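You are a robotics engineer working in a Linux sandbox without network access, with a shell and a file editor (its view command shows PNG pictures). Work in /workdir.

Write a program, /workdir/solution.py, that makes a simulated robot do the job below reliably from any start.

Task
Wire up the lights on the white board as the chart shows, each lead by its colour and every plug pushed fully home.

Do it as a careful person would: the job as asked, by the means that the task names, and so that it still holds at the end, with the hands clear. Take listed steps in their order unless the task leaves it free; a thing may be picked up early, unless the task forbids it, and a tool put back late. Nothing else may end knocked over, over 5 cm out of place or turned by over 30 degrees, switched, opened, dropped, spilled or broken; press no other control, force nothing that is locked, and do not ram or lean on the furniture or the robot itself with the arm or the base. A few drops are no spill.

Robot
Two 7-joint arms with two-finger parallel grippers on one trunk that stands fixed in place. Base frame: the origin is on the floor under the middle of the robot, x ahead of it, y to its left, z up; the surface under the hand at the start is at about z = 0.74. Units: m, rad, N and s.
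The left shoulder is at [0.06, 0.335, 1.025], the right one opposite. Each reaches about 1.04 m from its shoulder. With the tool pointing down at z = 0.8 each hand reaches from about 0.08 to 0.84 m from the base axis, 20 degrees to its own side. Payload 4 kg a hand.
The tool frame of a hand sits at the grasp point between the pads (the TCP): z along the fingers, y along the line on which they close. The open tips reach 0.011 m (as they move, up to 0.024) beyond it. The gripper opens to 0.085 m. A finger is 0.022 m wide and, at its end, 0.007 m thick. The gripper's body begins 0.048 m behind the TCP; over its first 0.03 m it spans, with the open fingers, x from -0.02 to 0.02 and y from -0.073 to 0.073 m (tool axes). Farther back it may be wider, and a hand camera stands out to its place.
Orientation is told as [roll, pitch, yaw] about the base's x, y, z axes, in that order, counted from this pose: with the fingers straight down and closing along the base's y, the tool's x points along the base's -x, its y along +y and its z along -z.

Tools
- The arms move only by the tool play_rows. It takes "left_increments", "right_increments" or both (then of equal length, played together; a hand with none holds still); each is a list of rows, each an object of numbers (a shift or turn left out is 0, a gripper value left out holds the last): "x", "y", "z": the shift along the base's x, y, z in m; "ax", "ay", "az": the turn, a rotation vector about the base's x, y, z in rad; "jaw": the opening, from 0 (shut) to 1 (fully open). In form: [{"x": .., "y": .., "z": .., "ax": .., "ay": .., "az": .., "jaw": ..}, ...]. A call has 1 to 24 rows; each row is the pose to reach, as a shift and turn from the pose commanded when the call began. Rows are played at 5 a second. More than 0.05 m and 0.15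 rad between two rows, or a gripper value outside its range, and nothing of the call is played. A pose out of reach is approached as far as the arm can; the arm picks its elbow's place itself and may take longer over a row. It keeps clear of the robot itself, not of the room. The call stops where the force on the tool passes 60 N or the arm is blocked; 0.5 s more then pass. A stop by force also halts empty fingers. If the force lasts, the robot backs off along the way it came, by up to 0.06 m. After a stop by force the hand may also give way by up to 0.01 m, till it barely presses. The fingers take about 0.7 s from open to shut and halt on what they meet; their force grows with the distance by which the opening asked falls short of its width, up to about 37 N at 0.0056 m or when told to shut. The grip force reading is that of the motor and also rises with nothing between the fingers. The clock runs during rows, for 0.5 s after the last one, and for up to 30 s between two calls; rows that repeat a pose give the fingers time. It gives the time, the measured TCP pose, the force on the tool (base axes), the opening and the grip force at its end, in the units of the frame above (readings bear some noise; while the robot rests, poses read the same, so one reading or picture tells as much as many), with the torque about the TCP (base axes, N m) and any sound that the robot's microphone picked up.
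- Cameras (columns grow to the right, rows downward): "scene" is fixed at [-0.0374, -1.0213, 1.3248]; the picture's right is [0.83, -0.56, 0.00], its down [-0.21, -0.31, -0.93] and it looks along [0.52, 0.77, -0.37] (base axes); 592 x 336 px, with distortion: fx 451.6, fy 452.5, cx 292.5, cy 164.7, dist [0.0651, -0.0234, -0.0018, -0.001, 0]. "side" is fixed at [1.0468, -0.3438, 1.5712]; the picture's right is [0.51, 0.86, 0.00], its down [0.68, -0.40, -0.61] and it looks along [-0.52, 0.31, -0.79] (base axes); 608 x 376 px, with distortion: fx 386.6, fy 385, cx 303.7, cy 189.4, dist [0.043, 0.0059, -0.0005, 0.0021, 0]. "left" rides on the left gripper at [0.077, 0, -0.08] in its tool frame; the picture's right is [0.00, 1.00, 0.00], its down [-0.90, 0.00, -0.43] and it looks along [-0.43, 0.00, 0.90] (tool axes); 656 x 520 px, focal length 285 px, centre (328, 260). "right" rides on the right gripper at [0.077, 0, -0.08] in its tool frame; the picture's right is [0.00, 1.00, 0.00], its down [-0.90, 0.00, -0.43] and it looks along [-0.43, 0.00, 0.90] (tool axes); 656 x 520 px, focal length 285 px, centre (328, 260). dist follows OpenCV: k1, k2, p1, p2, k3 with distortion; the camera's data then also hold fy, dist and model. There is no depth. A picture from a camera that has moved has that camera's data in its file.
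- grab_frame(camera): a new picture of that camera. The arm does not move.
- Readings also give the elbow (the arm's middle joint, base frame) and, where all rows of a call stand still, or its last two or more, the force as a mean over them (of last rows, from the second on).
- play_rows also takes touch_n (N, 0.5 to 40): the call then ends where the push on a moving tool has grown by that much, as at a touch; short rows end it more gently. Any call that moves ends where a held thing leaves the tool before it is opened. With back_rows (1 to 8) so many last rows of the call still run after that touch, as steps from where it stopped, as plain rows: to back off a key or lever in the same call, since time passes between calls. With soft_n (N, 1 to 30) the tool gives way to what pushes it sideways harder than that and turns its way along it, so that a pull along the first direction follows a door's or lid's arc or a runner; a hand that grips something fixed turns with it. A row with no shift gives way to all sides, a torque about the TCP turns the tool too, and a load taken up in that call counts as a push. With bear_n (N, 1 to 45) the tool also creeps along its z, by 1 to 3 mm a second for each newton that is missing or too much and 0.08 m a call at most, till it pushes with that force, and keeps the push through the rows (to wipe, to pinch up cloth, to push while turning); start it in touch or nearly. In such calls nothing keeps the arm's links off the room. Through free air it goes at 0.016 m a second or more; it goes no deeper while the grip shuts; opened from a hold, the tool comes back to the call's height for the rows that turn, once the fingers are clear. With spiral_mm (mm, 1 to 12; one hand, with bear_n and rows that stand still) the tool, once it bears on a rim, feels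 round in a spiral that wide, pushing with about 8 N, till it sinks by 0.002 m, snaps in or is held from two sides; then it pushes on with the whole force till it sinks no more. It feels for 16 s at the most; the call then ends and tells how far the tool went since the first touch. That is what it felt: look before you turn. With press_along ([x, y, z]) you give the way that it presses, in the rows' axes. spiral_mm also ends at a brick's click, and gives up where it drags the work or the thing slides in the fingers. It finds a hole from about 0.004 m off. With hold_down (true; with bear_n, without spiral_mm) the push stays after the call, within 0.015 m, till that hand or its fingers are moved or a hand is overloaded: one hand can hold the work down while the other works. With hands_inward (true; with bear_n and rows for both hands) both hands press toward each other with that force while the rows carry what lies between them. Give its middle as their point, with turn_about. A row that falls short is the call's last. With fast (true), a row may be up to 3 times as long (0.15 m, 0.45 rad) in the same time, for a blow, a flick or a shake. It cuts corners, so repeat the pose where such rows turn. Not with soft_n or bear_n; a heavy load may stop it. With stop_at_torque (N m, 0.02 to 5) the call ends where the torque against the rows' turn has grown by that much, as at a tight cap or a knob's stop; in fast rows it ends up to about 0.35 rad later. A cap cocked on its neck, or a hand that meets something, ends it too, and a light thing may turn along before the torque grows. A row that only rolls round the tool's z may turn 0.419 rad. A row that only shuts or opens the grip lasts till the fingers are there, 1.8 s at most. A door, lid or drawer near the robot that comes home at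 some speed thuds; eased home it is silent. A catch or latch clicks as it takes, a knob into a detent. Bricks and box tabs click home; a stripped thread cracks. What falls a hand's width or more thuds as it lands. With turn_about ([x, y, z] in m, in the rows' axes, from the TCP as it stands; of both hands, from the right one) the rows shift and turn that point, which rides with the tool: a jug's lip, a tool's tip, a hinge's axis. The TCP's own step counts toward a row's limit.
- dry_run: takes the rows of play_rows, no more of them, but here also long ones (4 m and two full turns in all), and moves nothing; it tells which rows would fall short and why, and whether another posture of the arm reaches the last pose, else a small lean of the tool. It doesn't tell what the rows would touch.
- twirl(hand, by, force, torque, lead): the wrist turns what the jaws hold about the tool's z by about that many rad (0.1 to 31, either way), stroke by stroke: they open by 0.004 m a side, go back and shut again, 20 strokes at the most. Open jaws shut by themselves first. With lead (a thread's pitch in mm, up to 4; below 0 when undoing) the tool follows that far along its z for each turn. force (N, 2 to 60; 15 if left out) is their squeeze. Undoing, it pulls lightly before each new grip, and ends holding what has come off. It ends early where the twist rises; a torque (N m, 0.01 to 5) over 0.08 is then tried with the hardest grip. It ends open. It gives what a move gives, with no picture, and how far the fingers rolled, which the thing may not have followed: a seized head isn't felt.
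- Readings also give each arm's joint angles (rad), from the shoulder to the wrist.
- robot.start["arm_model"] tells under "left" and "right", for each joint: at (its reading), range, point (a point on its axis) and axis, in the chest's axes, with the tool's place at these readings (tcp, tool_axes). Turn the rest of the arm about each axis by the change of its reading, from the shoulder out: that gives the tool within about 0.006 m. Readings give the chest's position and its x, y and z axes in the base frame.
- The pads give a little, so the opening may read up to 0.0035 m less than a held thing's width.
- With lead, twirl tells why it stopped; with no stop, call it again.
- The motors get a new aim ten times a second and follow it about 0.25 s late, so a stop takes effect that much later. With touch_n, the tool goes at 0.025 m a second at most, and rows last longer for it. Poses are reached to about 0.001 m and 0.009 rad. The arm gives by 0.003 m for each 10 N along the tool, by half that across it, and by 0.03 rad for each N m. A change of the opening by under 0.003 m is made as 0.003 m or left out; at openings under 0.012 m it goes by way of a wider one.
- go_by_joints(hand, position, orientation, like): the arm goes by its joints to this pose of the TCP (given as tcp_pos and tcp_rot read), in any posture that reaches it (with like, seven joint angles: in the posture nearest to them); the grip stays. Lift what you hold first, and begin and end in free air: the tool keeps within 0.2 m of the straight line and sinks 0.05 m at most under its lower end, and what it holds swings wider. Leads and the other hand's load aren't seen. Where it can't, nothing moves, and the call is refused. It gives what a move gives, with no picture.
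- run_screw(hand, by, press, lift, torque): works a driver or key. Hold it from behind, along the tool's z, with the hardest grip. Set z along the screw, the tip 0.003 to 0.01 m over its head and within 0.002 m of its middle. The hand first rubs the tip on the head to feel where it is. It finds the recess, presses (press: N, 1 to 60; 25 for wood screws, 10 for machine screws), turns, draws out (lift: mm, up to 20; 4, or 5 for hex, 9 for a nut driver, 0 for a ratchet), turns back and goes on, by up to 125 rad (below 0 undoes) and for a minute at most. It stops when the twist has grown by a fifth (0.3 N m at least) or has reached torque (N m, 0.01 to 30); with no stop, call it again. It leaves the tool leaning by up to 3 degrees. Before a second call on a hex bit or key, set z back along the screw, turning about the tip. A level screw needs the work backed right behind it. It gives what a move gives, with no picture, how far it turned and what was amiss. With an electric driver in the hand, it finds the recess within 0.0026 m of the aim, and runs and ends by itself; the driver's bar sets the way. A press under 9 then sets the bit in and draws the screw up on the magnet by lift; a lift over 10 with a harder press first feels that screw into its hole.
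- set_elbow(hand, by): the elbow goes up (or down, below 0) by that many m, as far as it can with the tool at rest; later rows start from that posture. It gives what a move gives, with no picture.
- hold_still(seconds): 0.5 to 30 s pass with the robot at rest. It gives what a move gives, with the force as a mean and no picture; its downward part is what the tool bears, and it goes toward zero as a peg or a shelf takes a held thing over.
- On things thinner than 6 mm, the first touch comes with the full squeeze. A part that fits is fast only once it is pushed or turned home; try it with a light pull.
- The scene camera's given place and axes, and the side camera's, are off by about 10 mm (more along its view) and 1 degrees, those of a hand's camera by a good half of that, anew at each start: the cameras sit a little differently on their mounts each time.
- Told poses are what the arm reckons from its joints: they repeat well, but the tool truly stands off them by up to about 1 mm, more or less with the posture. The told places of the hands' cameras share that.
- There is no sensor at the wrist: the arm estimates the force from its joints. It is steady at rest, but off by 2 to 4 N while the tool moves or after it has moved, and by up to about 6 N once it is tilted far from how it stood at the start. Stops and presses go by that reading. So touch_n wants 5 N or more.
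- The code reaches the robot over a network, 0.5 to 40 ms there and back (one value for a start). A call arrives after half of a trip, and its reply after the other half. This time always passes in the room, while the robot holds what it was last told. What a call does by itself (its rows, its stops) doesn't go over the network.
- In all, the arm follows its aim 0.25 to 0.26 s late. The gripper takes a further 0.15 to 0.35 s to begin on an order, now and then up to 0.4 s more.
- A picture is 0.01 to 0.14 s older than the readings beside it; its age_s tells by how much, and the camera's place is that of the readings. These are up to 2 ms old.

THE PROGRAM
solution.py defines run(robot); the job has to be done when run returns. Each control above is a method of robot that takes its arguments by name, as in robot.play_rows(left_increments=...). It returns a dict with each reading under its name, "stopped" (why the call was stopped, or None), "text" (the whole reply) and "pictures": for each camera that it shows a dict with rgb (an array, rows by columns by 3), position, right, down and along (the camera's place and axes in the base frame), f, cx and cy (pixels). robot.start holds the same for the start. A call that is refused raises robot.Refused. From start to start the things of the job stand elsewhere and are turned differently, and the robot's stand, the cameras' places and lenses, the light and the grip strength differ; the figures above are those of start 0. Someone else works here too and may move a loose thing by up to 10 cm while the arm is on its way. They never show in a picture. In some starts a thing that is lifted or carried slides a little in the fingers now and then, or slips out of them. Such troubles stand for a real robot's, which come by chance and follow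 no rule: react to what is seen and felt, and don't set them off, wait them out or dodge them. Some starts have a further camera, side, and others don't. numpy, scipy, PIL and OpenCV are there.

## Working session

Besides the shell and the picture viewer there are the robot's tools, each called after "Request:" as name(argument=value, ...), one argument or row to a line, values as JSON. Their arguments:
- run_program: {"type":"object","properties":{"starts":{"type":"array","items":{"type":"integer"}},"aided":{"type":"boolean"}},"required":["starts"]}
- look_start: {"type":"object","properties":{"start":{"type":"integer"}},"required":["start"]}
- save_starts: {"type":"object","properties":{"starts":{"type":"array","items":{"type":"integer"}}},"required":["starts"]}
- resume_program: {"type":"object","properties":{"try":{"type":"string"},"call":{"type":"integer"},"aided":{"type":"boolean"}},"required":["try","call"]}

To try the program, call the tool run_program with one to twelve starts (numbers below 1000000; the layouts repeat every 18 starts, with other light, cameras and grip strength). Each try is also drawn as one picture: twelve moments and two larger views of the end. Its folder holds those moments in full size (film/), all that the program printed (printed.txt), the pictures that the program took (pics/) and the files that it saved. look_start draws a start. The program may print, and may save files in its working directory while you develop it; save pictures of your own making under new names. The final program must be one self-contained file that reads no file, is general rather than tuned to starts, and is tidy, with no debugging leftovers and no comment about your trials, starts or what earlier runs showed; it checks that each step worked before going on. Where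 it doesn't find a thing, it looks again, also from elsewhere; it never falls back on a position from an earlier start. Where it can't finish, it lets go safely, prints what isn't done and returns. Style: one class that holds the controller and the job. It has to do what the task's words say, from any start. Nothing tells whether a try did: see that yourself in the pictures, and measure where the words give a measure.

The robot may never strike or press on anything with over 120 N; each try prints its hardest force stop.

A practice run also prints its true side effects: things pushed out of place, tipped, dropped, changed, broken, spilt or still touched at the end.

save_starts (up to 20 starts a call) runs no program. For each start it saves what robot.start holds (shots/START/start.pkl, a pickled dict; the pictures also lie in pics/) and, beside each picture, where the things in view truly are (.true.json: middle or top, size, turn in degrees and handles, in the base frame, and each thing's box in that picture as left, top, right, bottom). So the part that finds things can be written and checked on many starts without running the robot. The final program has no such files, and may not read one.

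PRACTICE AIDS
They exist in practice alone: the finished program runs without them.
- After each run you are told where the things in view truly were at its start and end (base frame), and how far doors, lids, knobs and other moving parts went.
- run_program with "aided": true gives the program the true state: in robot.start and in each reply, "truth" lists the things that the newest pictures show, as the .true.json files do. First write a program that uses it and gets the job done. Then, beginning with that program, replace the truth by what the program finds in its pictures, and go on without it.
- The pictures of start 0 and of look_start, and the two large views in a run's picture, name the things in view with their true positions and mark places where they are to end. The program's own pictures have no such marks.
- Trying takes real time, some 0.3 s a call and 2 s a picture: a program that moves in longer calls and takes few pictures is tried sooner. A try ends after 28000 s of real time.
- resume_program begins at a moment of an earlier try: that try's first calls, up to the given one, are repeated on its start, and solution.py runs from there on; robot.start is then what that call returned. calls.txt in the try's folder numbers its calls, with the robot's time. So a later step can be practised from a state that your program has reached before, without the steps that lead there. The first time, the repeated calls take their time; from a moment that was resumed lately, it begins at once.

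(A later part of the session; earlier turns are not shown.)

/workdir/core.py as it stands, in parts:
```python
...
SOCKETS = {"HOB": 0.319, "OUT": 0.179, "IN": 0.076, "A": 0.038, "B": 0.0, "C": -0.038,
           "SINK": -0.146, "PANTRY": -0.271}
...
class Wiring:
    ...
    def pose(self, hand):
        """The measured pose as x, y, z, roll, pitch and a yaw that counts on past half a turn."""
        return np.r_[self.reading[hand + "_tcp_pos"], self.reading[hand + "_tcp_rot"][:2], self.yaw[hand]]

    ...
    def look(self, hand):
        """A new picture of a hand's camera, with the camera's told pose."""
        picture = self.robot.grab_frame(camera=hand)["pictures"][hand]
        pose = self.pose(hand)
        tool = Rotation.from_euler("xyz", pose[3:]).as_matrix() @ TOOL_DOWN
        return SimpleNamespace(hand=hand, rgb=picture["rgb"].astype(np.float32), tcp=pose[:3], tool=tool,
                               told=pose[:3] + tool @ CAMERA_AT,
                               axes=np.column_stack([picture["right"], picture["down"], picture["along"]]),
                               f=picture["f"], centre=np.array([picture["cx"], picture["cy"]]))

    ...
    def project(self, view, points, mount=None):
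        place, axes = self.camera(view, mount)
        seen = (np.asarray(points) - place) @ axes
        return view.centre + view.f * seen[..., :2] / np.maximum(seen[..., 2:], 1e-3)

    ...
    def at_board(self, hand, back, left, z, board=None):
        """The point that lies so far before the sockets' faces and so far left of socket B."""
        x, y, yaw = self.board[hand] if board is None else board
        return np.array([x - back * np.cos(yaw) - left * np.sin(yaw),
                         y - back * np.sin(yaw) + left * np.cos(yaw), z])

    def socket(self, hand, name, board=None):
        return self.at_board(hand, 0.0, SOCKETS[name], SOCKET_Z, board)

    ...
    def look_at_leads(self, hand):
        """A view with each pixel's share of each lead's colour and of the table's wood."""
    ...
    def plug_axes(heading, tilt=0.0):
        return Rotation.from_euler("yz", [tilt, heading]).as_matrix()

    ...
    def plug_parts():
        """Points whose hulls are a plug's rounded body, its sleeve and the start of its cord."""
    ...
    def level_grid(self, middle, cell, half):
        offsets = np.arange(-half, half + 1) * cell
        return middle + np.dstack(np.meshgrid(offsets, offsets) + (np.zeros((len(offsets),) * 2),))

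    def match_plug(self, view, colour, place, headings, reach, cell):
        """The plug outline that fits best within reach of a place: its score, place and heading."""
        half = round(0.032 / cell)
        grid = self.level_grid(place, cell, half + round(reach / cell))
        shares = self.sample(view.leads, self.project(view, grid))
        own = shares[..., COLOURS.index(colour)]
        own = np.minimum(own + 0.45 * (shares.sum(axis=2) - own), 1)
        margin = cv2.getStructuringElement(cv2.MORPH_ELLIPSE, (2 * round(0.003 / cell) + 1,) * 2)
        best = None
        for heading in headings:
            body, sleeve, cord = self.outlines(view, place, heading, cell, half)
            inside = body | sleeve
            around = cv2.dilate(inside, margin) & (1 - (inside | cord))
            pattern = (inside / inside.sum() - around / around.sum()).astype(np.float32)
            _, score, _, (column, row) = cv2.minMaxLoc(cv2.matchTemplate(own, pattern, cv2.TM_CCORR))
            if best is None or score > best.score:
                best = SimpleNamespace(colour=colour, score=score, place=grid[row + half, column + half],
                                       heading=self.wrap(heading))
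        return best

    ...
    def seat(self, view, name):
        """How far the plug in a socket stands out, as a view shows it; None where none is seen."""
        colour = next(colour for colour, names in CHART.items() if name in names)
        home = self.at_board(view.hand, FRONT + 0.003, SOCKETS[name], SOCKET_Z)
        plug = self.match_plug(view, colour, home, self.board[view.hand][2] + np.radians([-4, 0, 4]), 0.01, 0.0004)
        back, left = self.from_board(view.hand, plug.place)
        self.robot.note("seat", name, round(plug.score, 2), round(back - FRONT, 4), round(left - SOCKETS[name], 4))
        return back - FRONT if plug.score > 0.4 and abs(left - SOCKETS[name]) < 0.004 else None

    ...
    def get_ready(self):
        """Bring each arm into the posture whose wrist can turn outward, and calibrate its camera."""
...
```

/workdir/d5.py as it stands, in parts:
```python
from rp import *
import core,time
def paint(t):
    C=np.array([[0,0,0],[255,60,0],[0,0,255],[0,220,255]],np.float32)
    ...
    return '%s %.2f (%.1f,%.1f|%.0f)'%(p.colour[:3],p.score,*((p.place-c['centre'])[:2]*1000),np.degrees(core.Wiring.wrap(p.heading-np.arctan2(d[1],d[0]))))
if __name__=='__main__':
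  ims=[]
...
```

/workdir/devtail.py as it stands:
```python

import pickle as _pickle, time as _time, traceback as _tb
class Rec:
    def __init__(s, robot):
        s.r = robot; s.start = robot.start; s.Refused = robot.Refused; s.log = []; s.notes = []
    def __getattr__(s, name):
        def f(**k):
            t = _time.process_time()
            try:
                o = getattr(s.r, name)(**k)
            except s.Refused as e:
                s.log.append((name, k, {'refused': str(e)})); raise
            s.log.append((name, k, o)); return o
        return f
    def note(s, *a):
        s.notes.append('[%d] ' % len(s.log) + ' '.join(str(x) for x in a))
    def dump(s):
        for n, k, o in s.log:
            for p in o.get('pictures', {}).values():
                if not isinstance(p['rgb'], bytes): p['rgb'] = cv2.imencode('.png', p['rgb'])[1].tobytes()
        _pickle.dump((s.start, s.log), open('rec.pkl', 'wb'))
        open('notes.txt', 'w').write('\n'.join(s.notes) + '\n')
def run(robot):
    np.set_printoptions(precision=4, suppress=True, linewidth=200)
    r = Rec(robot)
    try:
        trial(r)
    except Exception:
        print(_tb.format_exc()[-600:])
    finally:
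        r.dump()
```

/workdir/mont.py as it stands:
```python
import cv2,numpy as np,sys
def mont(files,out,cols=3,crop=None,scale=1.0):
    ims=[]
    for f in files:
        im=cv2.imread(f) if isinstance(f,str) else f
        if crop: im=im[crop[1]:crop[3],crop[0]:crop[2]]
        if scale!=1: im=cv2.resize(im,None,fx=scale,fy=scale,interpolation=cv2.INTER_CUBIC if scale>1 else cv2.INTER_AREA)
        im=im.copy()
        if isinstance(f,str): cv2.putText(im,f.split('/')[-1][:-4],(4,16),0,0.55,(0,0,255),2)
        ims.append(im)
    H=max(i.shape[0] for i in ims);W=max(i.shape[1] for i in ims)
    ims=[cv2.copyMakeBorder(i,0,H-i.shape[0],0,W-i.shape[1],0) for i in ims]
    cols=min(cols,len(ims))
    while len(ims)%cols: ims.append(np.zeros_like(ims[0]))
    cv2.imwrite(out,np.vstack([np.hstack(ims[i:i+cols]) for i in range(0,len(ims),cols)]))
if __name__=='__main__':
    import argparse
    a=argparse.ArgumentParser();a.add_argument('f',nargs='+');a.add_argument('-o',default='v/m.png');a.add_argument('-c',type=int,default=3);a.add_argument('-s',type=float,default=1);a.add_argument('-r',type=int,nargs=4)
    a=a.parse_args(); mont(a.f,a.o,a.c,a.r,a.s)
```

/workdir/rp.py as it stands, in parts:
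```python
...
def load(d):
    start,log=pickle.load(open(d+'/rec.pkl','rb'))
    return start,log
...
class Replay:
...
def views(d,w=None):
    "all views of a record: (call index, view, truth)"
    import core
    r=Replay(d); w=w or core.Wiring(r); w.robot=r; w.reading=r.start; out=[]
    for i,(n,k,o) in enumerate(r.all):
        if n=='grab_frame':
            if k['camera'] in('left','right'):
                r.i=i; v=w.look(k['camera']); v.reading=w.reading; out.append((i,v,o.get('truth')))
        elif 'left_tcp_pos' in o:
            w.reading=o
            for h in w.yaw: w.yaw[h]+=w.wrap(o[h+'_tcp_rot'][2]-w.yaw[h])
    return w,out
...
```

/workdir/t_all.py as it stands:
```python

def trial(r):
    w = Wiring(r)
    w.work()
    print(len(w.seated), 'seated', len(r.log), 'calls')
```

Request:
run_program(
  starts=[1,2,3,4,5,6,7,8],
  aided=true,
)

```text
start 1: the program ran to its end; ended at 343 s after 324 calls; force stops 0; side effects: none; picture: runs/009_start1/film.png
truly, at the start (base frame, m): black lead middle [0.563, -0.03, 0.743]; black plug middle [0.538, 0.221, 0.746], turned -37.0 degrees; black plug middle [0.587, -0.28, 0.746], turned -134.0 degrees; blue lead middle [0.482, -0.097, 0.744]; blue plug middle [0.503, 0.149, 0.746], turned -136.0 degrees; blue plug middle [0.498, -0.347, 0.746], turned -80.0 degrees; red lead middle [0.582, 0.048, 0.743]; red plug middle [0.59, 0.3, 0.746], turned -133.0 degrees; red plug middle [0.574, -0.203, 0.746], turned -92.0 degrees; yellow lead middle [0.465, 0.088, 0.743]; yellow plug middle [0.472, 0.335, 0.746], turned 0.0 degrees; yellow plug middle [0.536, -0.148, 0.746], turned 109.0 degrees
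truly, at the end (base frame, m): black lead middle [0.492, 0.099, 0.752]; black plug middle [0.622, 0.155, 0.771], turned -27.0 degrees; black plug middle [0.622, 0.052, 0.771], turned 152.0 degrees; blue lead middle [0.495, -0.073, 0.755]; blue plug middle [0.622, 0.014, 0.771], turned -155.0 degrees; blue plug middle [0.622, -0.17, 0.771], turned 66.0 degrees; red lead middle [0.515, 0.138, 0.757]; red plug middle [0.622, 0.295, 0.771], turned 155.0 degrees; red plug middle [0.622, -0.024, 0.771], turned 120.0 degrees; yellow lead middle [0.502, -0.178, 0.753]; yellow plug middle [0.622, -0.062, 0.771], turned 25.0 degrees; yellow plug middle [0.622, -0.295, 0.771], turned 86.0 degrees
8 seated 324 calls

start 2: the program ran to its end; ended at 366 s after 352 calls; force stops 0; side effects: none; picture: runs/009_start2/film.png
truly, at the start (base frame, m): black lead middle [0.573, -0.079, 0.743]; black plug middle [0.544, 0.171, 0.746], turned -12.0 degrees; black plug middle [0.602, -0.329, 0.746], turned -151.0 degrees; blue lead middle [0.507, -0.146, 0.744]; blue plug middle [0.444, 0.096, 0.746], turned 165.0 degrees; blue plug middle [0.552, -0.392, 0.746], turned -12.0 degrees; red lead middle [0.586, 0.054, 0.743]; red plug middle [0.569, 0.305, 0.746], turned -134.0 degrees; red plug middle [0.604, -0.197, 0.746], turned -99.0 degrees; yellow lead middle [0.5, -0.022, 0.743]; yellow plug middle [0.529, 0.226, 0.746], turned -96.0 degrees; yellow plug middle [0.457, -0.267, 0.746], turned -91.0 degrees
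truly, at the end (base frame, m): black lead middle [0.491, 0.1, 0.753]; black plug middle [0.622, 0.155, 0.771], turned -14.0 degrees; black plug middle [0.622, 0.052, 0.771], turned 143.0 degrees; blue lead middle [0.496, -0.072, 0.754]; blue plug middle [0.622, 0.014, 0.771], turned 15.0 degrees; blue plug middle [0.622, -0.17, 0.771], turned -142.0 degrees; red lead middle [0.516, 0.137, 0.753]; red plug middle [0.622, 0.295, 0.771], turned 60.0 degrees; red plug middle [0.622, -0.024, 0.771], turned -9.0 degrees; yellow lead middle [0.501, -0.178, 0.753]; yellow plug middle [0.622, -0.062, 0.771], turned -61.0 degrees; yellow plug middle [0.622, -0.295, 0.771], turned -180.0 degrees
8 seated 352 calls

start 3: the program ran to its end; ended at 332 s after 322 calls; force stops 0; side effects: none; picture: runs/009_start3/film.png
truly, at the start (base frame, m): black lead middle [0.564, -0.15, 0.743]; black plug middle [0.554, 0.102, 0.746], turned 66.0 degrees; black plug middle [0.572, -0.402, 0.746], turned 121.0 degrees; blue lead middle [0.466, -0.071, 0.743]; blue plug middle [0.419, 0.177, 0.746], turned -120.0 degrees; blue plug middle [0.513, -0.318, 0.746], turned -126.0 degrees; red lead middle [0.586, 0.011, 0.743]; red plug middle [0.586, 0.258, 0.746], turned -72.0 degrees; red plug middle [0.585, -0.236, 0.746], turned 14.0 degrees; yellow lead middle [0.597, 0.086, 0.744]; yellow plug middle [0.608, 0.338, 0.746], turned 97.0 degrees; yellow plug middle [0.586, -0.165, 0.746], turned 164.0 degrees
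truly, at the end (base frame, m): black lead middle [0.491, 0.05, 0.753]; black plug middle [0.622, 0.105, 0.771], turned -32.0 degrees; black plug middle [0.622, 0.002, 0.771], turned -161.0 degrees; blue lead middle [0.496, -0.122, 0.754]; blue plug middle [0.622, -0.036, 0.771], turned -168.0 degrees; blue plug middle [0.622, -0.22, 0.771], turned 15.0 degrees; red lead middle [0.516, 0.087, 0.753]; red plug middle [0.622, 0.245, 0.771], turned -133.0 degrees; red plug middle [0.622, -0.074, 0.771], turned -117.0 degrees; yellow lead middle [0.501, -0.229, 0.752]; yellow plug middle [0.622, -0.112, 0.771], turned -84.0 degrees; yellow plug middle [0.622, -0.345, 0.771], turned -171.0 degrees
8 seated 322 calls

start 4: the program ran to its end; ended at 360 s after 350 calls; force stops 0; side effects: none; picture: runs/009_start4/film.png
truly, at the start (base frame, m): black lead middle [0.59, -0.105, 0.743]; black plug middle [0.583, 0.146, 0.746], turned -52.0 degrees; black plug middle [0.591, -0.357, 0.746], turned -124.0 degrees; blue lead middle [0.519, -0.058, 0.743]; blue plug middle [0.536, 0.193, 0.746], turned -134.0 degrees; blue plug middle [0.503, -0.309, 0.746], turned -140.0 degrees; red lead middle [0.636, -0.017, 0.743]; red plug middle [0.619, 0.235, 0.746], turned -140.0 degrees; red plug middle [0.653, -0.268, 0.746], turned -106.0 degrees; yellow lead middle [0.589, 0.047, 0.744]; yellow plug middle [0.603, 0.295, 0.746], turned -154.0 degrees; yellow plug middle [0.574, -0.198, 0.746], turned -144.0 degrees
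truly, at the end (base frame, m): black lead middle [0.541, 0.05, 0.753]; black plug middle [0.672, 0.105, 0.771], turned -40.0 degrees; black plug middle [0.672, 0.002, 0.771], turned 173.0 degrees; blue lead middle [0.546, -0.122, 0.754]; blue plug middle [0.672, -0.036, 0.771], turned -79.0 degrees; blue plug middle [0.672, -0.22, 0.771], turned 158.0 degrees; red lead middle [0.566, 0.087, 0.753]; red plug middle [0.672, 0.245, 0.771], turned -61.0 degrees; red plug middle [0.672, -0.074, 0.771], turned 67.0 degrees; yellow lead middle [0.551, -0.228, 0.753]; yellow plug middle [0.672, -0.112, 0.771], turned -87.0 degrees; yellow plug middle [0.672, -0.345, 0.771], turned 6.0 degrees
8 seated 350 calls

start 5: the program ran to its end; ended at 354 s after 320 calls; force stops 0; side effects: none; picture: runs/009_start5/film.png
truly, at the start (base frame, m): black lead middle [0.603, 0.07, 0.744]; black plug middle [0.648, 0.317, 0.746], turned 30.0 degrees; black plug middle [0.552, -0.176, 0.746], turned -124.0 degrees; blue lead middle [0.604, 0.0, 0.744]; blue plug middle [0.617, 0.246, 0.746], turned -105.0 degrees; blue plug middle [0.632, -0.249, 0.746], turned 11.0 degrees; red lead middle [0.665, 0.141, 0.743]; red plug middle [0.654, 0.393, 0.746], turned -166.0 degrees; red plug middle [0.677, -0.11, 0.746], turned 116.0 degrees; yellow lead middle [0.605, 0.071, 0.743]; yellow plug middle [0.597, 0.32, 0.746], turned 140.0 degrees; yellow plug middle [0.594, -0.178, 0.746], turned 102.0 degrees
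truly, at the end (base frame, m): black lead middle [0.591, 0.202, 0.754]; black plug middle [0.722, 0.255, 0.771], turned 168.0 degrees; black plug middle [0.722, 0.152, 0.771], turned -90.0 degrees; blue lead middle [0.596, 0.028, 0.754]; blue plug middle [0.722, 0.114, 0.771], turned -9.0 degrees; blue plug middle [0.722, -0.07, 0.771], turned 42.0 degrees; red lead middle [0.616, 0.237, 0.753]; red plug middle [0.722, 0.395, 0.771], turned 172.0 degrees; red plug middle [0.722, 0.076, 0.771], turned -94.0 degrees; yellow lead middle [0.601, -0.079, 0.753]; yellow plug middle [0.722, 0.038, 0.771], turned -74.0 degrees; yellow plug middle [0.722, -0.195, 0.771], turned 91.0 degrees
8 seated 320 calls

start 6: the program ran to its end; ended at 360 s after 350 calls; force stops 0; side effects: none; picture: runs/009_start6/film.png
truly, at the start (base frame, m): black lead middle [0.568, -0.123, 0.743]; black plug middle [0.55, 0.128, 0.746], turned -20.0 degrees; black plug middle [0.584, -0.374, 0.746], turned -146.0 degrees; blue lead middle [0.478, -0.024, 0.743]; blue plug middle [0.474, 0.227, 0.746], turned -130.0 degrees; blue plug middle [0.481, -0.276, 0.746], turned -136.0 degrees; red lead middle [0.587, 0.018, 0.743]; red plug middle [0.571, 0.269, 0.746], turned -133.0 degrees; red plug middle [0.603, -0.233, 0.746], turned -85.0 degrees; yellow lead middle [0.515, 0.052, 0.743]; yellow plug middle [0.507, 0.303, 0.746], turned -118.0 degrees; yellow plug middle [0.524, -0.2, 0.746], turned -43.0 degrees; wiring chart middle [0.882, -0.094, 0.873], turned -97.0 degrees
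truly, at the end (base frame, m): black lead middle [0.491, 0.099, 0.754]; black plug middle [0.622, 0.155, 0.771], turned -154.0 degrees; black plug middle [0.622, 0.052, 0.771], turned 102.0 degrees; blue lead middle [0.496, -0.072, 0.754]; blue plug middle [0.622, 0.014, 0.771], turned 49.0 degrees; blue plug middle [0.622, -0.17, 0.771], turned -51.0 degrees; red lead middle [0.516, 0.137, 0.753]; red plug middle [0.622, 0.295, 0.771], turned 9.0 degrees; red plug middle [0.622, -0.024, 0.771], turned -73.0 degrees; yellow lead middle [0.501, -0.178, 0.753]; yellow plug middle [0.622, -0.062, 0.771], turned 126.0 degrees; yellow plug middle [0.622, -0.295, 0.771], turned 21.0 degrees
8 seated 350 calls

start 7: the program ran to its end; ended at 357 s after 351 calls; force stops 0; side effects: none; picture: runs/009_start7/film.png
truly, at the start (base frame, m): black lead middle [0.564, -0.158, 0.743]; black plug middle [0.544, 0.093, 0.746], turned -98.0 degrees; black plug middle [0.583, -0.409, 0.746], turned -131.0 degrees; blue lead middle [0.474, -0.061, 0.743]; blue plug middle [0.483, 0.191, 0.746], turned -132.0 degrees; blue plug middle [0.466, -0.312, 0.746], turned -139.0 degrees; red lead middle [0.588, 0.029, 0.743]; red plug middle [0.579, 0.281, 0.746], turned -140.0 degrees; red plug middle [0.598, -0.222, 0.746], turned -133.0 degrees; yellow lead middle [0.573, -0.075, 0.743]; yellow plug middle [0.553, 0.177, 0.746], turned -154.0 degrees; yellow plug middle [0.603, -0.324, 0.746], turned 43.0 degrees
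truly, at the end (base frame, m): black lead middle [0.491, 0.052, 0.752]; black plug middle [0.622, 0.105, 0.771], turned -16.0 degrees; black plug middle [0.621, 0.002, 0.77], turned -180.0 degrees; blue lead middle [0.495, -0.122, 0.754]; blue plug middle [0.622, -0.036, 0.771], turned -16.0 degrees; blue plug middle [0.622, -0.22, 0.771], turned -167.0 degrees; red lead middle [0.516, 0.087, 0.753]; red plug middle [0.622, 0.245, 0.771], turned -1.0 degrees; red plug middle [0.622, -0.074, 0.771], turned -119.0 degrees; yellow lead middle [0.501, -0.228, 0.753]; yellow plug middle [0.622, -0.112, 0.771], turned -89.0 degrees; yellow plug middle [0.622, -0.345, 0.771], turned 98.0 degrees
8 seated 351 calls

start 8: the program ran to its end; ended at 332 s after 321 calls; force stops 0; side effects: none; picture: runs/009_start8/film.png
truly, at the start (base frame, m): black lead middle [0.658, 0.043, 0.743]; black plug middle [0.663, 0.295, 0.746], turned -25.0 degrees; black plug middle [0.652, -0.209, 0.746], turned -151.0 degrees; blue lead middle [0.551, 0.135, 0.743]; blue plug middle [0.59, 0.384, 0.746], turned -139.0 degrees; blue plug middle [0.512, -0.114, 0.746], turned -146.0 degrees; red lead middle [0.679, 0.182, 0.743]; red plug middle [0.673, 0.434, 0.746], turned -135.0 degrees; red plug middle [0.685, -0.069, 0.746], turned -88.0 degrees; yellow lead middle [0.577, 0.063, 0.743]; yellow plug middle [0.622, 0.311, 0.746], turned -130.0 degrees; yellow plug middle [0.532, -0.184, 0.746], turned -56.0 degrees
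truly, at the end (base frame, m): black lead middle [0.592, 0.201, 0.751]; black plug middle [0.722, 0.255, 0.77], turned 4.0 degrees; black plug middle [0.722, 0.152, 0.771], turned -90.0 degrees; blue lead middle [0.595, 0.026, 0.755]; blue plug middle [0.722, 0.114, 0.771], turned 98.0 degrees; blue plug middle [0.722, -0.07, 0.771], turned -42.0 degrees; red lead middle [0.615, 0.236, 0.756]; red plug middle [0.722, 0.395, 0.771], turned -145.0 degrees; red plug middle [0.722, 0.076, 0.771], turned -91.0 degrees; yellow lead middle [0.601, -0.078, 0.752]; yellow plug middle [0.722, 0.038, 0.77], turned -56.0 degrees; yellow plug middle [0.722, -0.195, 0.771], turned 175.0 degrees
8 seated 321 calls
```

```bash
cd /workdir && cat > an.py <<'E'
import sys,glob,re
from rp import *
from scipy.spatial.transform import Rotation as R
def notes(d): return [(int(l[1:l.index(']')]),l[l.index(']')+2:].rstrip()) for l in open(d+'/notes.txt') if l.startswith('[')]
def inhand(d):
    "plug place in hand frame at each picture taken while gripping"
    st,L=load(d); rd=st; out=[]; cur={}
    for i,(n,k,o) in enumerate(L):
        if 'left_tcp_pos' in o:
            rd=o
            for h in list(cur):
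                if not 0.009<o[h+'_width']<0.015: out.append(cur.pop(h))
        if n=='grab_frame' and k['camera'] in('left','right') and o.get('truth'):
            h=k['camera']
            if 0.009<rd[h+'_width']<0.015:
                P=[np.array(t['centre'])-rd[h+'_tcp_pos'] for t in o['truth'] if t['name'].endswith('plug')]
                if not P: continue
                p=min(P,key=np.linalg.norm); q=R.from_euler('xyz',rd[h+'_tcp_rot']).inv().apply(p)*1000
                cur.setdefault(h,[]).append((i,h,q,rd[h+'_width']))
    return out+list(cur.values())
if __name__=='__main__':
  for d in sorted(glob.glob('runs/%s_start*'%sys.argv[1]),key=lambda x:int(x.split('start')[1])):
    N=notes(d); print('==',d,len([1 for i,t in N if t.startswith('SURVEY')]),'surveys')
    for i,t in N:
        f=t.split()
        if f[0] in('LOST',): print('  ',i,t)
        if f[0]=='near':
            v=np.array([float(x) for x in re.findall(r'[-\d.]+',t[t.rindex('['):])])
            if float(f[3])<0.7 or np.linalg.norm(v)>0.004: print('  ',i,t)
        if f[0]=='grip' and not 0.0115<float(f[-1])<0.0125: print('  ',i,t[:24],f[-4][:5],f[-3][:5],f[-2:])
        if f[0]=='seat' and (float(f[2])<0.6 or abs(float(f[3]))>0.0012): print('  ',i,t)
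        if f[0]=='push' and (float(f[2])>0.0072 or float(f[3])>28 or len(f)>5): print('  ',i,t)
    for g in inhand(d):
        Q=np.array([x[2] for x in g])
        if np.ptp(Q,axis=0).max()>2.0: print('   slide',g[0][0],g[0][1],' '.join('(%.1f %.1f %.1f)'%tuple(q) for q in Q))
    st,L=load(d)
    for i,(n,k,o) in enumerate(L):
        if o.get('stopped') or o.get('heard','snap')!='snap' or 'refused' in o: print('   call',i,n,o.get('stopped'),o.get('heard'),o.get('refused'))
E
python an.py 009
```

```text
== runs/009_start1 7 surveys
   102 grip left red [ 0.0031 - 0.0 -0.05 ['0.0015', '0.0125']
   154 seat IN 0.83 0.0022 -0.0004
   168 seat OUT 0.56 0.0078 0.0
   307 seat A 0.87 0.0014 0.0008
== runs/009_start2 8 surveys
   107 grip right black [ 0.003 0.0 0.25 ['0.0015', '0.0128']
   135 grip right red [ 0.0023  0.0 0.25 ['0.0015', '0.0128']
   247 seat OUT 0.56 0.0054 0.0004
== runs/009_start3 7 surveys
   70 near left black 0.65 [0.555  0.1012 0.746 ] 1.61 [0.0006 0.0008 0.    ]
   102 grip left yellow [ 0.002 0.0 -0.30 ['0.0015', '0.0133']
   269 seat OUT 0.55 0.0082 0.0
== runs/009_start4 8 surveys
   135 grip right red [ 0.0024  0.0 0.25 ['0.0015', '0.0132']
   246 seat OUT 0.54 -0.0034 -0.0
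== runs/009_start5 7 surveys
   317 seat OUT 0.56 0.0074 0.0
== runs/009_start6 8 surveys
   135 grip right red [ 0.0025  0.0 0.25 ['0.0015', '0.0128']
   246 seat OUT 0.53 0.007 -0.0004
   283 seat C 0.87 0.0022 0.0004
   333 seat A 0.87 0.0014 0.0004
== runs/009_start7 8 surveys
   135 grip right yellow [ 0.00 0.0 0.25 ['0.0015', '0.0128']
   334 seat IN 0.76 0.0018 0.0
   348 seat OUT 0.58 0.0062 0.0
== runs/009_start8 7 surveys
   154 seat IN 0.75 0.0022 -0.0008
   168 seat OUT 0.57 0.0094 0.0004
   205 seat B 0.82 0.0014 -0.0004
   218 seat HOB 0.82 0.0018 0.0004
   255 seat C 0.86 0.003 0.0004
   268 seat PANTRY 0.81 0.003 -0.0012
   305 seat A 0.88 0.0034 0.0004
   318 seat SINK 0.83 0.0038 -0.0012
```

```bash
cd /workdir && cat > an2.py <<'E'
from an import *
import core
for d in sorted(glob.glob('runs/%s_start*'%sys.argv[1]),key=lambda x:int(x.split('start')[1])):
    r=Replay(d); r.quiet=True; w=core.Wiring(r); w.get_ready(); N=notes(d)
    st,L=load(d)
    T=[t for n,k,o in L[-40:] for t in (o.get('truth') or []) if t['name'].endswith('plug') and abs(t['centre'][2]-0.771)<0.002]
    fx=round((np.median([t['centre'][0] for t in T])+0.0125-0.0345)/0.05)*0.05+0.0345; fy=round((w.board['left'][1]+0.024)/0.05)*0.05-0.024
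    print(d[-7:],*[(h[0],(w.board[h]-[fx,fy,0])*1000,w.mount[h][:3]*1000) for h in w.board])
    g={}; last=None
    for i,t in N:
        f=t.split()
        if f[0]=='push': last=float(f[2])
        if f[0]=='seat': g[f[1]]='%.1f/%.1f'%(last*1000,float(f[3])*1000)
    print('     ',g)
    G=inhand(d); print('     ',' '.join('%s(%.1f %.1f %.1f)'%(x[-1][1][0],*x[-1][2]) for x in G if len(x)==3))
E
python - <<'E'
import re
s=open('/workdir/an2.py').read()
s=s.replace("import core","import core\nnp.set_printoptions(precision=1)")
open('/workdir/an2.py','w').write(s)
E
python an2.py 009 | sed 's/array//g'
```

```text
_start1 ('l', ([-0. ,  0.2,  0.8]), ([ 4.5,  0.9, -4.5])) ('r', ([-0.4, -0.3,  0.8]), ([ 6.6, -2.6, 12.3]))
      {'IN': '-0.3/2.2', 'OUT': '0.1/7.8', 'B': '-0.4/0.2', 'HOB': '-0.0/1.0', 'C': '0.4/0.6', 'PANTRY': '0.1/0.6', 'A': '-0.1/1.4', 'SINK': '-0.0/-0.2'}
      r(3.0 0.6 -20.1) l(3.2 0.2 -19.7) r(3.5 0.5 -19.7) l(3.5 0.1 -19.5) l(4.0 0.4 -20.0) r(2.9 0.5 -19.1) l(3.2 -0.3 -18.9) r(2.9 0.1 -18.8)
_start2 ('l', ([0.4, 0.9, 1.9]), ([ 2.9,  4.3, -1.6])) ('r', ([-0.4,  0.4,  0.3]), ([ 0.3,  0.7, -4.3]))
      {'B': '-1.1/0.2', 'HOB': '-0.7/0.2', 'IN': '0.1/-0.2', 'OUT': '0.2/5.4', 'C': '0.2/0.6', 'PANTRY': '0.4/0.6', 'A': '-0.1/0.2', 'SINK': '-0.0/-0.2'}
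      r(3.4 0.4 -20.0) l(3.2 -1.0 -19.6) r(3.7 -0.1 -19.7) l(3.7 -0.7 -19.3) l(2.8 -0.1 -19.5) r(4.0 -0.3 -18.9) l(2.1 -0.5 -20.7) r(4.0 -0.2 -18.8)
_start3 ('l', ([-0.1, -0. ,  0.3]), ([ 4.8,  0.3, -1.4])) ('r', ([ 0.9,  0.7, -0.2]), ([-7.2,  4.4, -0.6]))
      {'B': '0.9/0.6', 'HOB': '0.3/0.2', 'C': '0.8/0.6', 'PANTRY': '0.5/1.0', 'IN': '1.1/1.0', 'OUT': '0.0/8.2', 'A': '-0.1/0.2', 'SINK': '0.7/0.2'}
      r(3.9 0.3 -18.0) l(3.8 0.5 -20.2) l(4.3 1.1 -20.0) r(3.0 0.1 -18.4) r(3.5 0.1 -19.5) l(3.6 -0.1 -18.8) l(3.4 0.6 -19.3) r(2.8 0.0 -19.4)
_start4 ('l', ([0.3, 1.2, 1.7]), ([7.9, 2.2, 8.7])) ('r', ([-0.5,  1.2,  2.1]), ([-0.3, -0.3,  2.8]))
      {'B': '0.0/0.2', 'HOB': '-0.4/0.2', 'IN': '0.1/0.2', 'OUT': '-0.3/-3.4', 'C': '-0.1/0.2', 'PANTRY': '0.3/0.2', 'A': '-0.2/-0.2', 'SINK': '-0.9/-0.6'}
      r(3.2 -0.4 -19.5) l(3.4 -0.5 -19.5) r(3.7 -0.6 -19.8) l(3.3 -0.2 -18.8) l(3.1 -0.5 -20.9) r(3.9 -0.8 -20.2) l(3.4 -0.0 -20.6) r(3.2 -0.5 -19.5)
_start5 ('l', ([0.3, 0.5, 1.5]), ([-2.2,  2.2,  3.9])) ('r', ([-0.1,  0.4,  1. ]), ([-1. ,  2.6, -4.7]))
      {'B': '0.4/0.2', 'HOB': '-0.4/0.2', 'C': '0.2/0.6', 'PANTRY': '0.1/0.6', 'A': '-0.9/0.2', 'SINK': '0.4/-0.6', 'IN': '0.6/0.6', 'OUT': '0.2/7.4'}
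      r(3.3 0.5 -23.0) l(3.3 -0.7 -18.4) l(3.5 -0.3 -21.0) r(3.6 0.0 -20.3) l(2.2 -0.1 -20.8) r(3.1 -0.2 -21.5) r(4.5 -0.5 -24.0) l(3.5 -0.8 -19.6)
_start6 ('l', ([ 0.2, -0. ,  1.9]), ([-5.8, -4.1, -4.5])) ('r', ([-0.4, -0.2,  2.6]), ([-0.5,  2.2, -5.9]))
      {'B': '0.2/0.6', 'HOB': '-0.1/1.0', 'IN': '-0.6/-1.0', 'OUT': '0.7/7.0', 'C': '1.0/2.2', 'PANTRY': '1.5/0.6', 'A': '-0.5/1.4', 'SINK': '-0.1/0.2'}
      r(3.3 -0.5 -19.5) l(3.8 0.2 -19.6) r(2.8 -0.4 -19.4) l(4.0 0.4 -20.1) l(3.5 0.2 -20.2) r(3.2 0.2 -20.0) l(2.8 -0.3 -19.7) r(3.2 0.3 -19.4)
_start7 ('l', ([-0.1,  0.7,  1.1]), ([-3.5,  0.9,  3.9])) ('r', ([ 0.6, -0.5, -3. ]), ([1.1, 3.4, 5.2]))
      {'C': '-0.5/0.2', 'PANTRY': '1.0/0.6', 'B': '1.2/1.0', 'HOB': '-0.6/0.2', 'A': '-0.5/-0.2', 'SINK': '0.7/0.6', 'IN': '1.1/1.8', 'OUT': '-0.6/6.2'}
      l(2.8 -0.4 -20.3) r(4.8 1.3 -19.8) r(3.5 0.9 -20.1) l(3.3 -0.4 -20.1) l(3.1 -0.4 -19.5) r(4.8 0.4 -18.9) r(2.8 0.2 -19.7) l(3.1 -0.3 -19.5)
_start8 ('l', ([0.3, 0.3, 2.2]), ([2.2, 0.9, 5.5])) ('r', ([ 0.1, -0.2, -0.3]), ([-4.7, -2.2, -3.6]))
      {'IN': '0.6/2.2', 'OUT': '-0.1/9.4', 'B': '0.3/1.4', 'HOB': '-0.5/1.8', 'C': '0.3/3.0', 'PANTRY': '0.2/3.0', 'A': '0.1/3.4', 'SINK': '0.2/3.8'}
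      r(3.6 0.1 -23.0) l(3.9 -0.6 -19.3) r(3.4 0.3 -21.6) l(3.1 0.4 -20.0) l(2.2 -0.3 -20.7) r(3.2 -0.1 -19.8) l(2.2 -0.5 -19.5) r(3.6 0.5 -21.1)
```

```bash
cd /workdir && cat > sv.py <<'E'
from an import *
import core
def setup(d):
    r=Replay(d); r.quiet=True; w=core.Wiring(r); w.get_ready(); return r,w
def view_at(r,w,i):
    j=i
    while 'left_tcp_pos' not in r.all[j][2]: j-=1
    w.reading=r.all[j][2]
    for h in w.yaw: w.yaw[h]=w.reading[h+'_tcp_rot'][2]
    r.i=i; return w.look_at_leads(r.all[i][1]['camera'])
def draw(w,v,place,heading,im,o,sc,col=(0,255,0)):
    for part in w.plug_parts()[:2]:
        p=(w.project(v,place+part@w.plug_axes(heading).T)+0.5-o)*sc-0.5
        cv2.polylines(im,[cv2.convexHull(np.round(p).astype(np.int32))],True,col,1)
def crop(w,v,place,heading,half=50,sc=3):
    o=np.round(w.project(v,place)).astype(int)-half
    im=cv2.resize(cv2.copyMakeBorder(bgr(v),200,200,200,200,0)[o[1]+200:o[1]+200+2*half,o[0]+200:o[0]+200+2*half],None,fx=sc,fy=sc,interpolation=cv2.INTER_CUBIC)
    draw(w,v,place,heading,im,o,sc); return im
if __name__=='__main__':
  ims=[]
  for d in sys.argv[1:]:
    r,w=setup(d)
    for i,t in notes(d):
        f=t.split()
        if f[0]=='seat':
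            v=view_at(r,w,i-1); im=crop(w,v,w.at_board(v.hand,0.013,core.SOCKETS[f[1]],core.SOCKET_Z),0,37)
            cv2.putText(im,f[1]+' '+f[3],(3,14),0,0.5,(0,0,255),1); ims.append(im)
  mont(ims,'v/m.png',8)
E
python sv.py runs/009_start8 runs/009_start6 runs/009_start4
```

```text
(no output)
```

View /workdir/v/m.png

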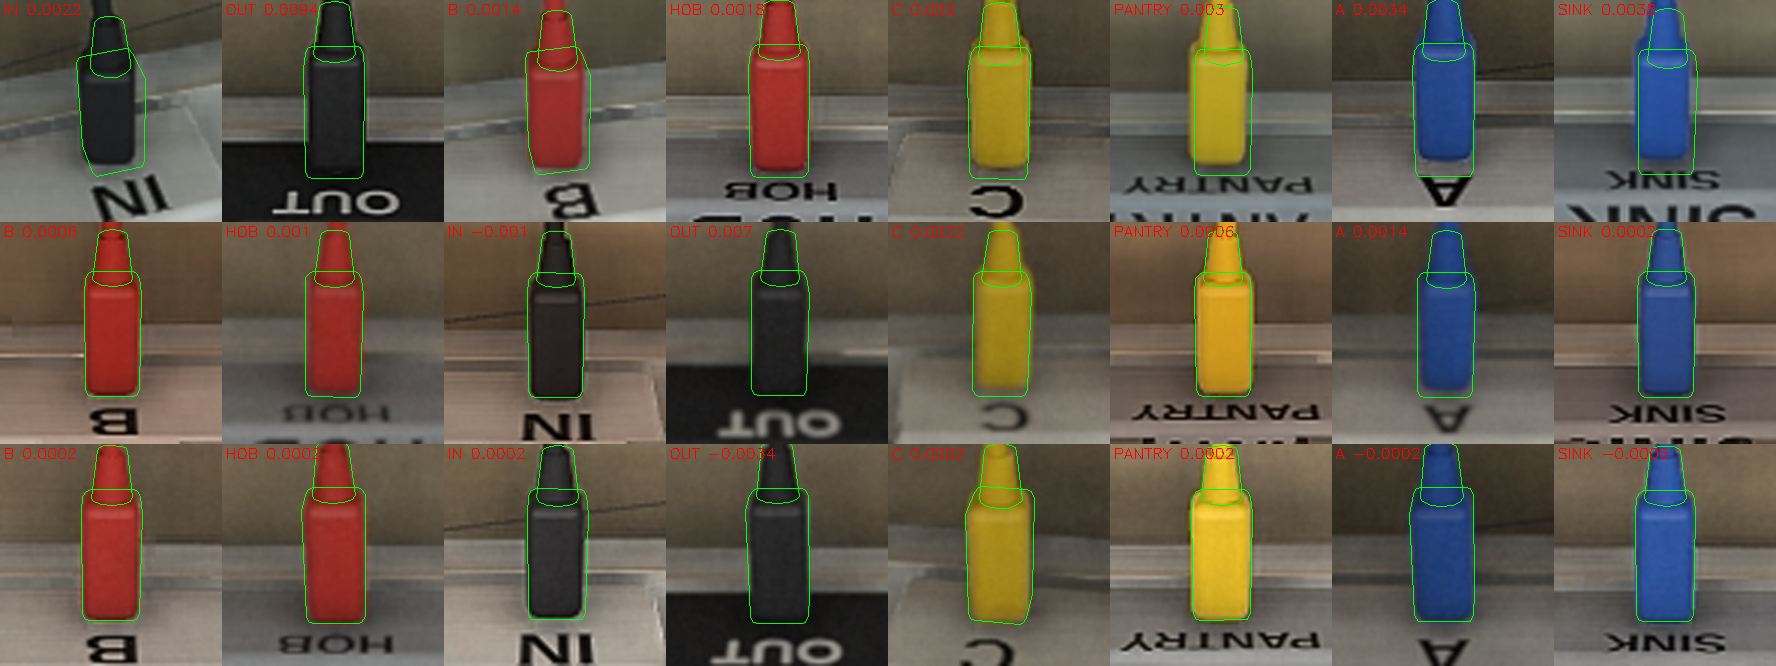

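```bash
cd /workdir && python - <<'E'
from sv import *
np.set_printoptions(precision=1)
for d in ('runs/009_start8','runs/009_start6'):
    r,w=setup(d)
    for i,t in notes(d):
        f=t.split()
        if f[0] in('seat',) or (f[0]=='near' and i<110):
            v=view_at(r,w,i-1); p=r.all[i-1][2]['pictures'][v.hand]
            nxt=next(o for n,k,o in r.all[i:] if 'left_tcp_pos' in o)
            print(i,f[0],f[1],f[3],(v.tool.T@(p['position']-v.told))*1000,np.degrees(R.from_matrix(v.tool.T@v.axes).as_euler('xyz')),p['age_s'],round(p['f'],1),v.tcp*1000)
E
```

```text
42 near left 0.91 [ 0.5 -0.1  0.9] [-25.6  -0.   89.9] 0.096 285.3 [592.1 403.7 845.5]
47 near right 0.9 [-1.1  0.8 -0.3] [-25.5  -0.1  90. ] 0.092 285.3 [ 509.6 -134.4  845.1]
70 near left 0.9 [-0.3  0.1  1.1] [-25.5  -0.   89.9] 0.094 285.3 [625.5 329.3 845. ]
75 near right 0.9 [-1.1  0.8 -0. ] [-25.4   0.   90. ] 0.113 285.3 [ 527.2 -204.8  845.2]
98 near left 0.84 [0.1 0.3 0.7] [-25.5   0.   90. ] 0.095 285.3 [671.6 454.2 845. ]
103 near right 0.9 [-1.3  0.5 -0.3] [-25.4  -0.1  89.9] 0.088 285.3 [684.9 -89.1 845.1]
154 seat IN 0.0022 [-0.9 -1.1 -0.2] [-25.4   0.   89.9] 0.088 285.3 [703.5 138.4 854.8]
168 seat OUT 0.0094 [-0.1 -0.1  0.6] [-25.5   0.   90. ] 0.097 285.3 [718.7 255.1 855.1]
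205 seat B 0.0014 [-0.8 -0.9  0.1] [-25.5   0.   90. ] 0.116 285.3 [709.8  66.2 854.2]
218 seat HOB 0.0018 [-0.1 -0.3  0.7] [-25.5  -0.   89.9] 0.102 285.3 [719.9 396.4 855.3]
255 seat C 0.003 [ 0.2 -0.2  0.9] [-25.5   0.   90. ] 0.097 285.3 [716.7  40.7 855. ]
268 seat PANTRY 0.003 [-0.7 -1.2 -0.3] [-25.5  -0.   89.9] 0.097 285.3 [ 719.4 -195.2  853.9]
305 seat A 0.0034 [-0.1 -0.3  1. ] [-25.4  -0.1  89.9] 0.103 285.3 [717.8 114.8 854.3]
318 seat SINK 0.0038 [-0.7 -0.9 -0.2] [-25.5  -0.   89.9] 0.109 285.3 [715.  -69.4 854.6]
42 near left 0.89 [0.  0.2 0.6] [-25.5   0.1  90. ] 0.103 285.3 [472.2 246.6 844.9]
47 near right 0.9 [-0.8 -0.8 -0.1] [-25.4  -0.   89.9] 0.086 285.3 [ 480.5 -296.1  844.6]
70 near left 0.85 [0.2 0.2 0.4] [-25.5   0.   90. ] 0.095 285.3 [504.  322.7 845.1]
75 near right 0.89 [-0.5 -0.3 -0.2] [-25.4  -0.1  89.9] 0.085 285.3 [ 523.9 -220.2  844.8]
98 near left 0.85 [ 0.2 -0.1  0.8] [-25.6   0.1  90. ] 0.105 285.3 [546.8 148.  844.8]
103 near right 0.82 [-0.1 -1.   0. ] [-25.4  -0.1  89.9] 0.078 285.3 [ 585.7 -394.5  845.6]
182 seat B 0.0006 [ 0.8 -0.5 -0.3] [-25.5  -0.   89.9] 0.096 285.3 [620.1 -25.3 855.7]
196 seat HOB 0.001 [-0.1  0.2  0.6] [-25.5  -0.   90. ] 0.092 285.3 [619.5 295.6 854.9]
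233 seat IN -0.001 [ 0.6 -0.4 -0.3] [-25.4   0.   90. ] 0.091 285.3 [620.   52.2 856.2]
246 seat OUT 0.007 [ 0.  -0.1  0.6] [-25.4   0.1  90. ] 0.083 285.3 [619.8 155.  855.4]
283 seat C 0.0022 [-0.   0.1  0.7] [-25.4   0.   89.9] 0.104 285.3 [619.7 -63.1 855.3]
296 seat PANTRY 0.0006 [ 0.9 -0.7  0.1] [-25.4   0.1  89.9] 0.078 285.3 [ 620.1 -295.1  855.8]
333 seat A 0.0014 [ 0.2 -0.1  0.5] [-25.4   0.   89.9] 0.107 285.3 [618.9  14.1 854.5]
347 seat SINK 0.0002 [ 0.7 -0.4 -0.2] [-25.4  -0.   90. ] 0.077 285.3 [ 620.9 -169.8  854.2]
```

```bash
cd /workdir && python - <<'E'
from sv import *
d='runs/009_start8'
r,w=setup(d); ims=[]
for i,t in notes(d):
    f=t.split()
    if f[0]=='seat' and f[1] in('A','SINK','C','PANTRY'):
        v=view_at(r,w,i-1); T=r.all[i-1][2]['truth']; s=w.socket(v.hand,f[1])
        p=min([t for t in T if t['name'].endswith('plug')],key=lambda t:np.linalg.norm(t['centre']-s)); print(f[1],p)
        im=bgr(v); draw(w,v,w.at_board(v.hand,0.013,core.SOCKETS[f[1]],core.SOCKET_Z),0,im,np.zeros(2),1)
        for n in core.SOCKETS: cv2.circle(im,tuple(np.round(w.project(v,w.socket(v.hand,n))).astype(int).tolist()),1,(0,0,255),-1)
        ims.append(im[150:400,150:500])
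mont(ims,'v/m.png',2,None,2.2)
E
```

```text
C {'name': 'yellow plug', 'centre': [0.722, 0.038, 0.77], 'size': [0.012, 0.012, 0.046], 'yaw': -54.0, 'tilt': 92, 'foot_top_z': [0.763, 0.777]}
PANTRY {'name': 'yellow plug', 'centre': [0.722, -0.195, 0.771], 'size': [0.012, 0.012, 0.046], 'yaw': 175.0, 'tilt': 91, 'foot_top_z': [0.764, 0.777]}
A {'name': 'blue plug', 'centre': [0.722, 0.114, 0.771], 'size': [0.012, 0.012, 0.046], 'yaw': 121.0, 'tilt': 90, 'foot_top_z': [0.765, 0.777]}
SINK {'name': 'blue plug', 'centre': [0.722, -0.07, 0.771], 'size': [0.012, 0.012, 0.046], 'yaw': -42.0, 'tilt': 90, 'foot_top_z': [0.765, 0.777]}
```

View /workdir/v/m.png

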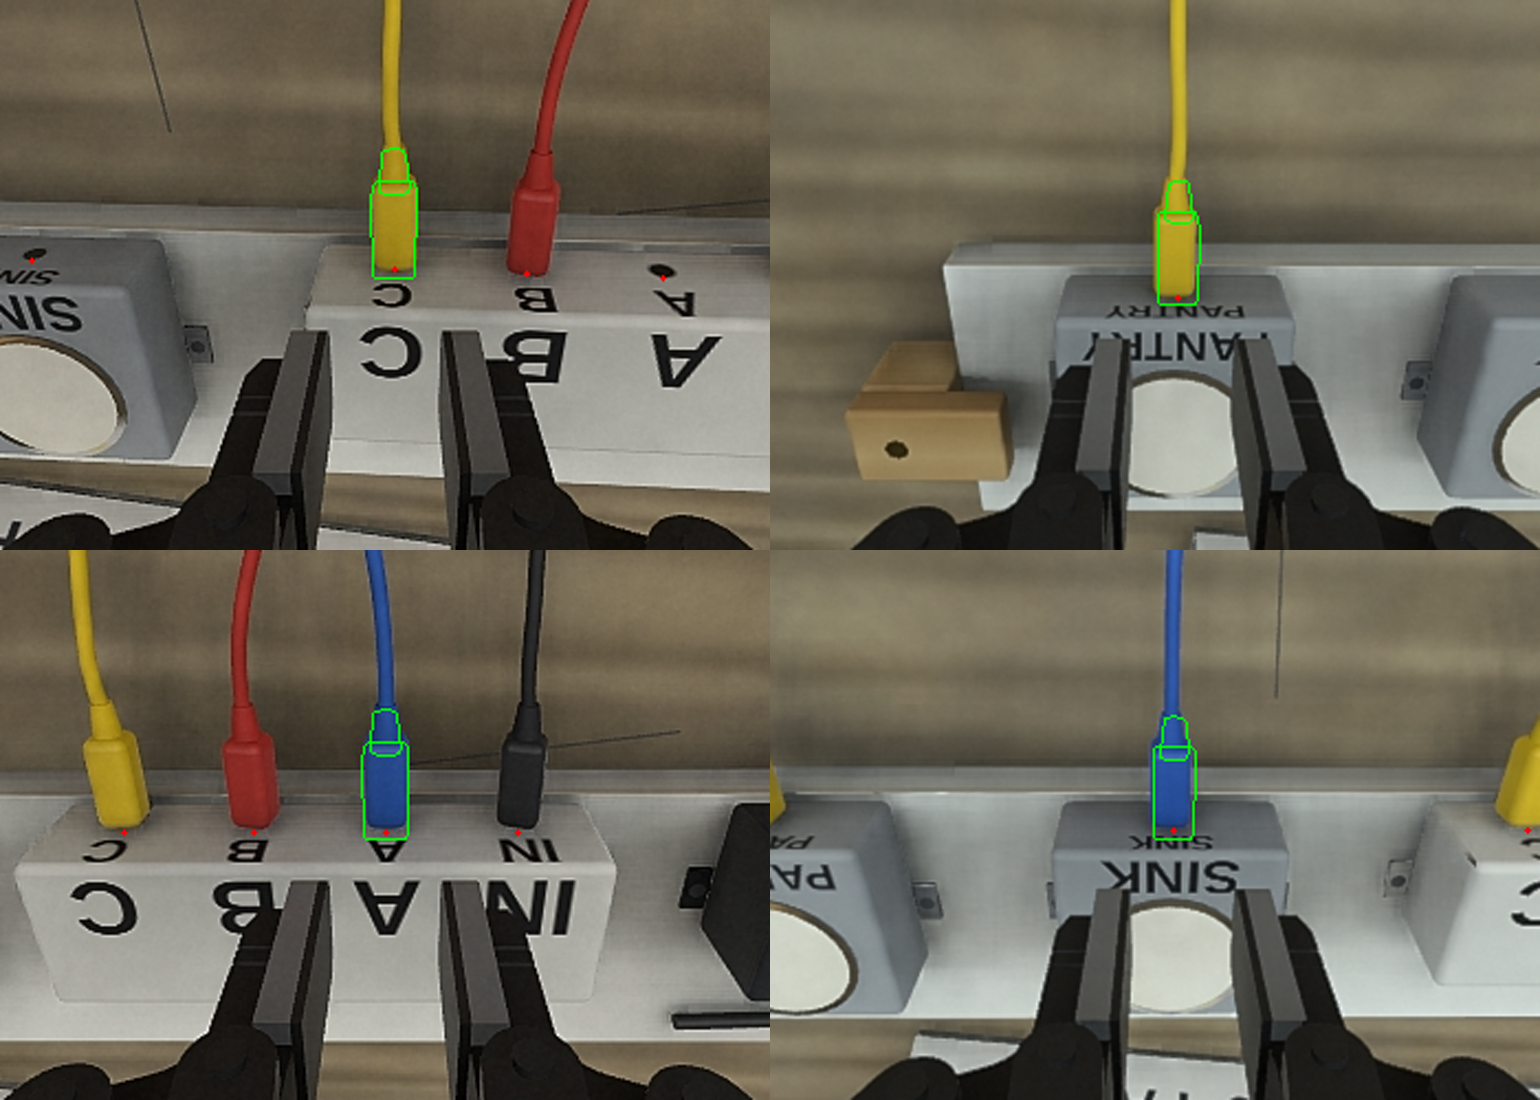

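```bash
cd /workdir && python - <<'E'
s=open('core.py').read()
s=s.replace('''        """A new picture of a hand's camera, with the camera's told pose."""
''','''        """A new picture of a hand's camera once the arm is at rest, with the camera's told pose."""
        self.reading = self.robot.hold_still(seconds=0.5)
''')
s=s.replace('''    def match_plug(self, view, colour, place, headings, reach, cell):
        """The plug outline that fits best within reach of a place: its score, place and heading."""
''','''    def match_plug(self, view, colour, place, headings, reach, cell, upto=np.inf):
        """The plug outline that fits best within reach of a place; only its part behind upto counts."""
''')
s=s.replace('''            inside = body | sleeve
            around = cv2.dilate(inside, margin) & (1 - (inside | cord))
''','''            counts = self.level_grid(np.zeros(3), cell, half) @ self.plug_axes(heading)[:, 0] < upto
            inside = (body | sleeve) & counts
            around = cv2.dilate(body | sleeve, margin) & (1 - (body | sleeve | cord)) & counts
''')
s=s.replace('''        plug = self.match_plug(view, colour, home, self.board[view.hand][2] + np.radians([-4, 0, 4]), 0.01, 0.0004)
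''','''        plug = self.match_plug(view, colour, home, self.board[view.hand][2] + np.radians([-4, 0, 4]), 0.01, 0.0004,
                               upto=-0.002 if name == "OUT" else np.inf)
''')
open('core.py','w').write(s)
E
cat core.py devtail.py t_all.py > solution.py; python -c "import solution"; rm -rf runs/00[2-6]_start* runs/009_start*/pics runs/008*/pics
```

```text
(no output)
```

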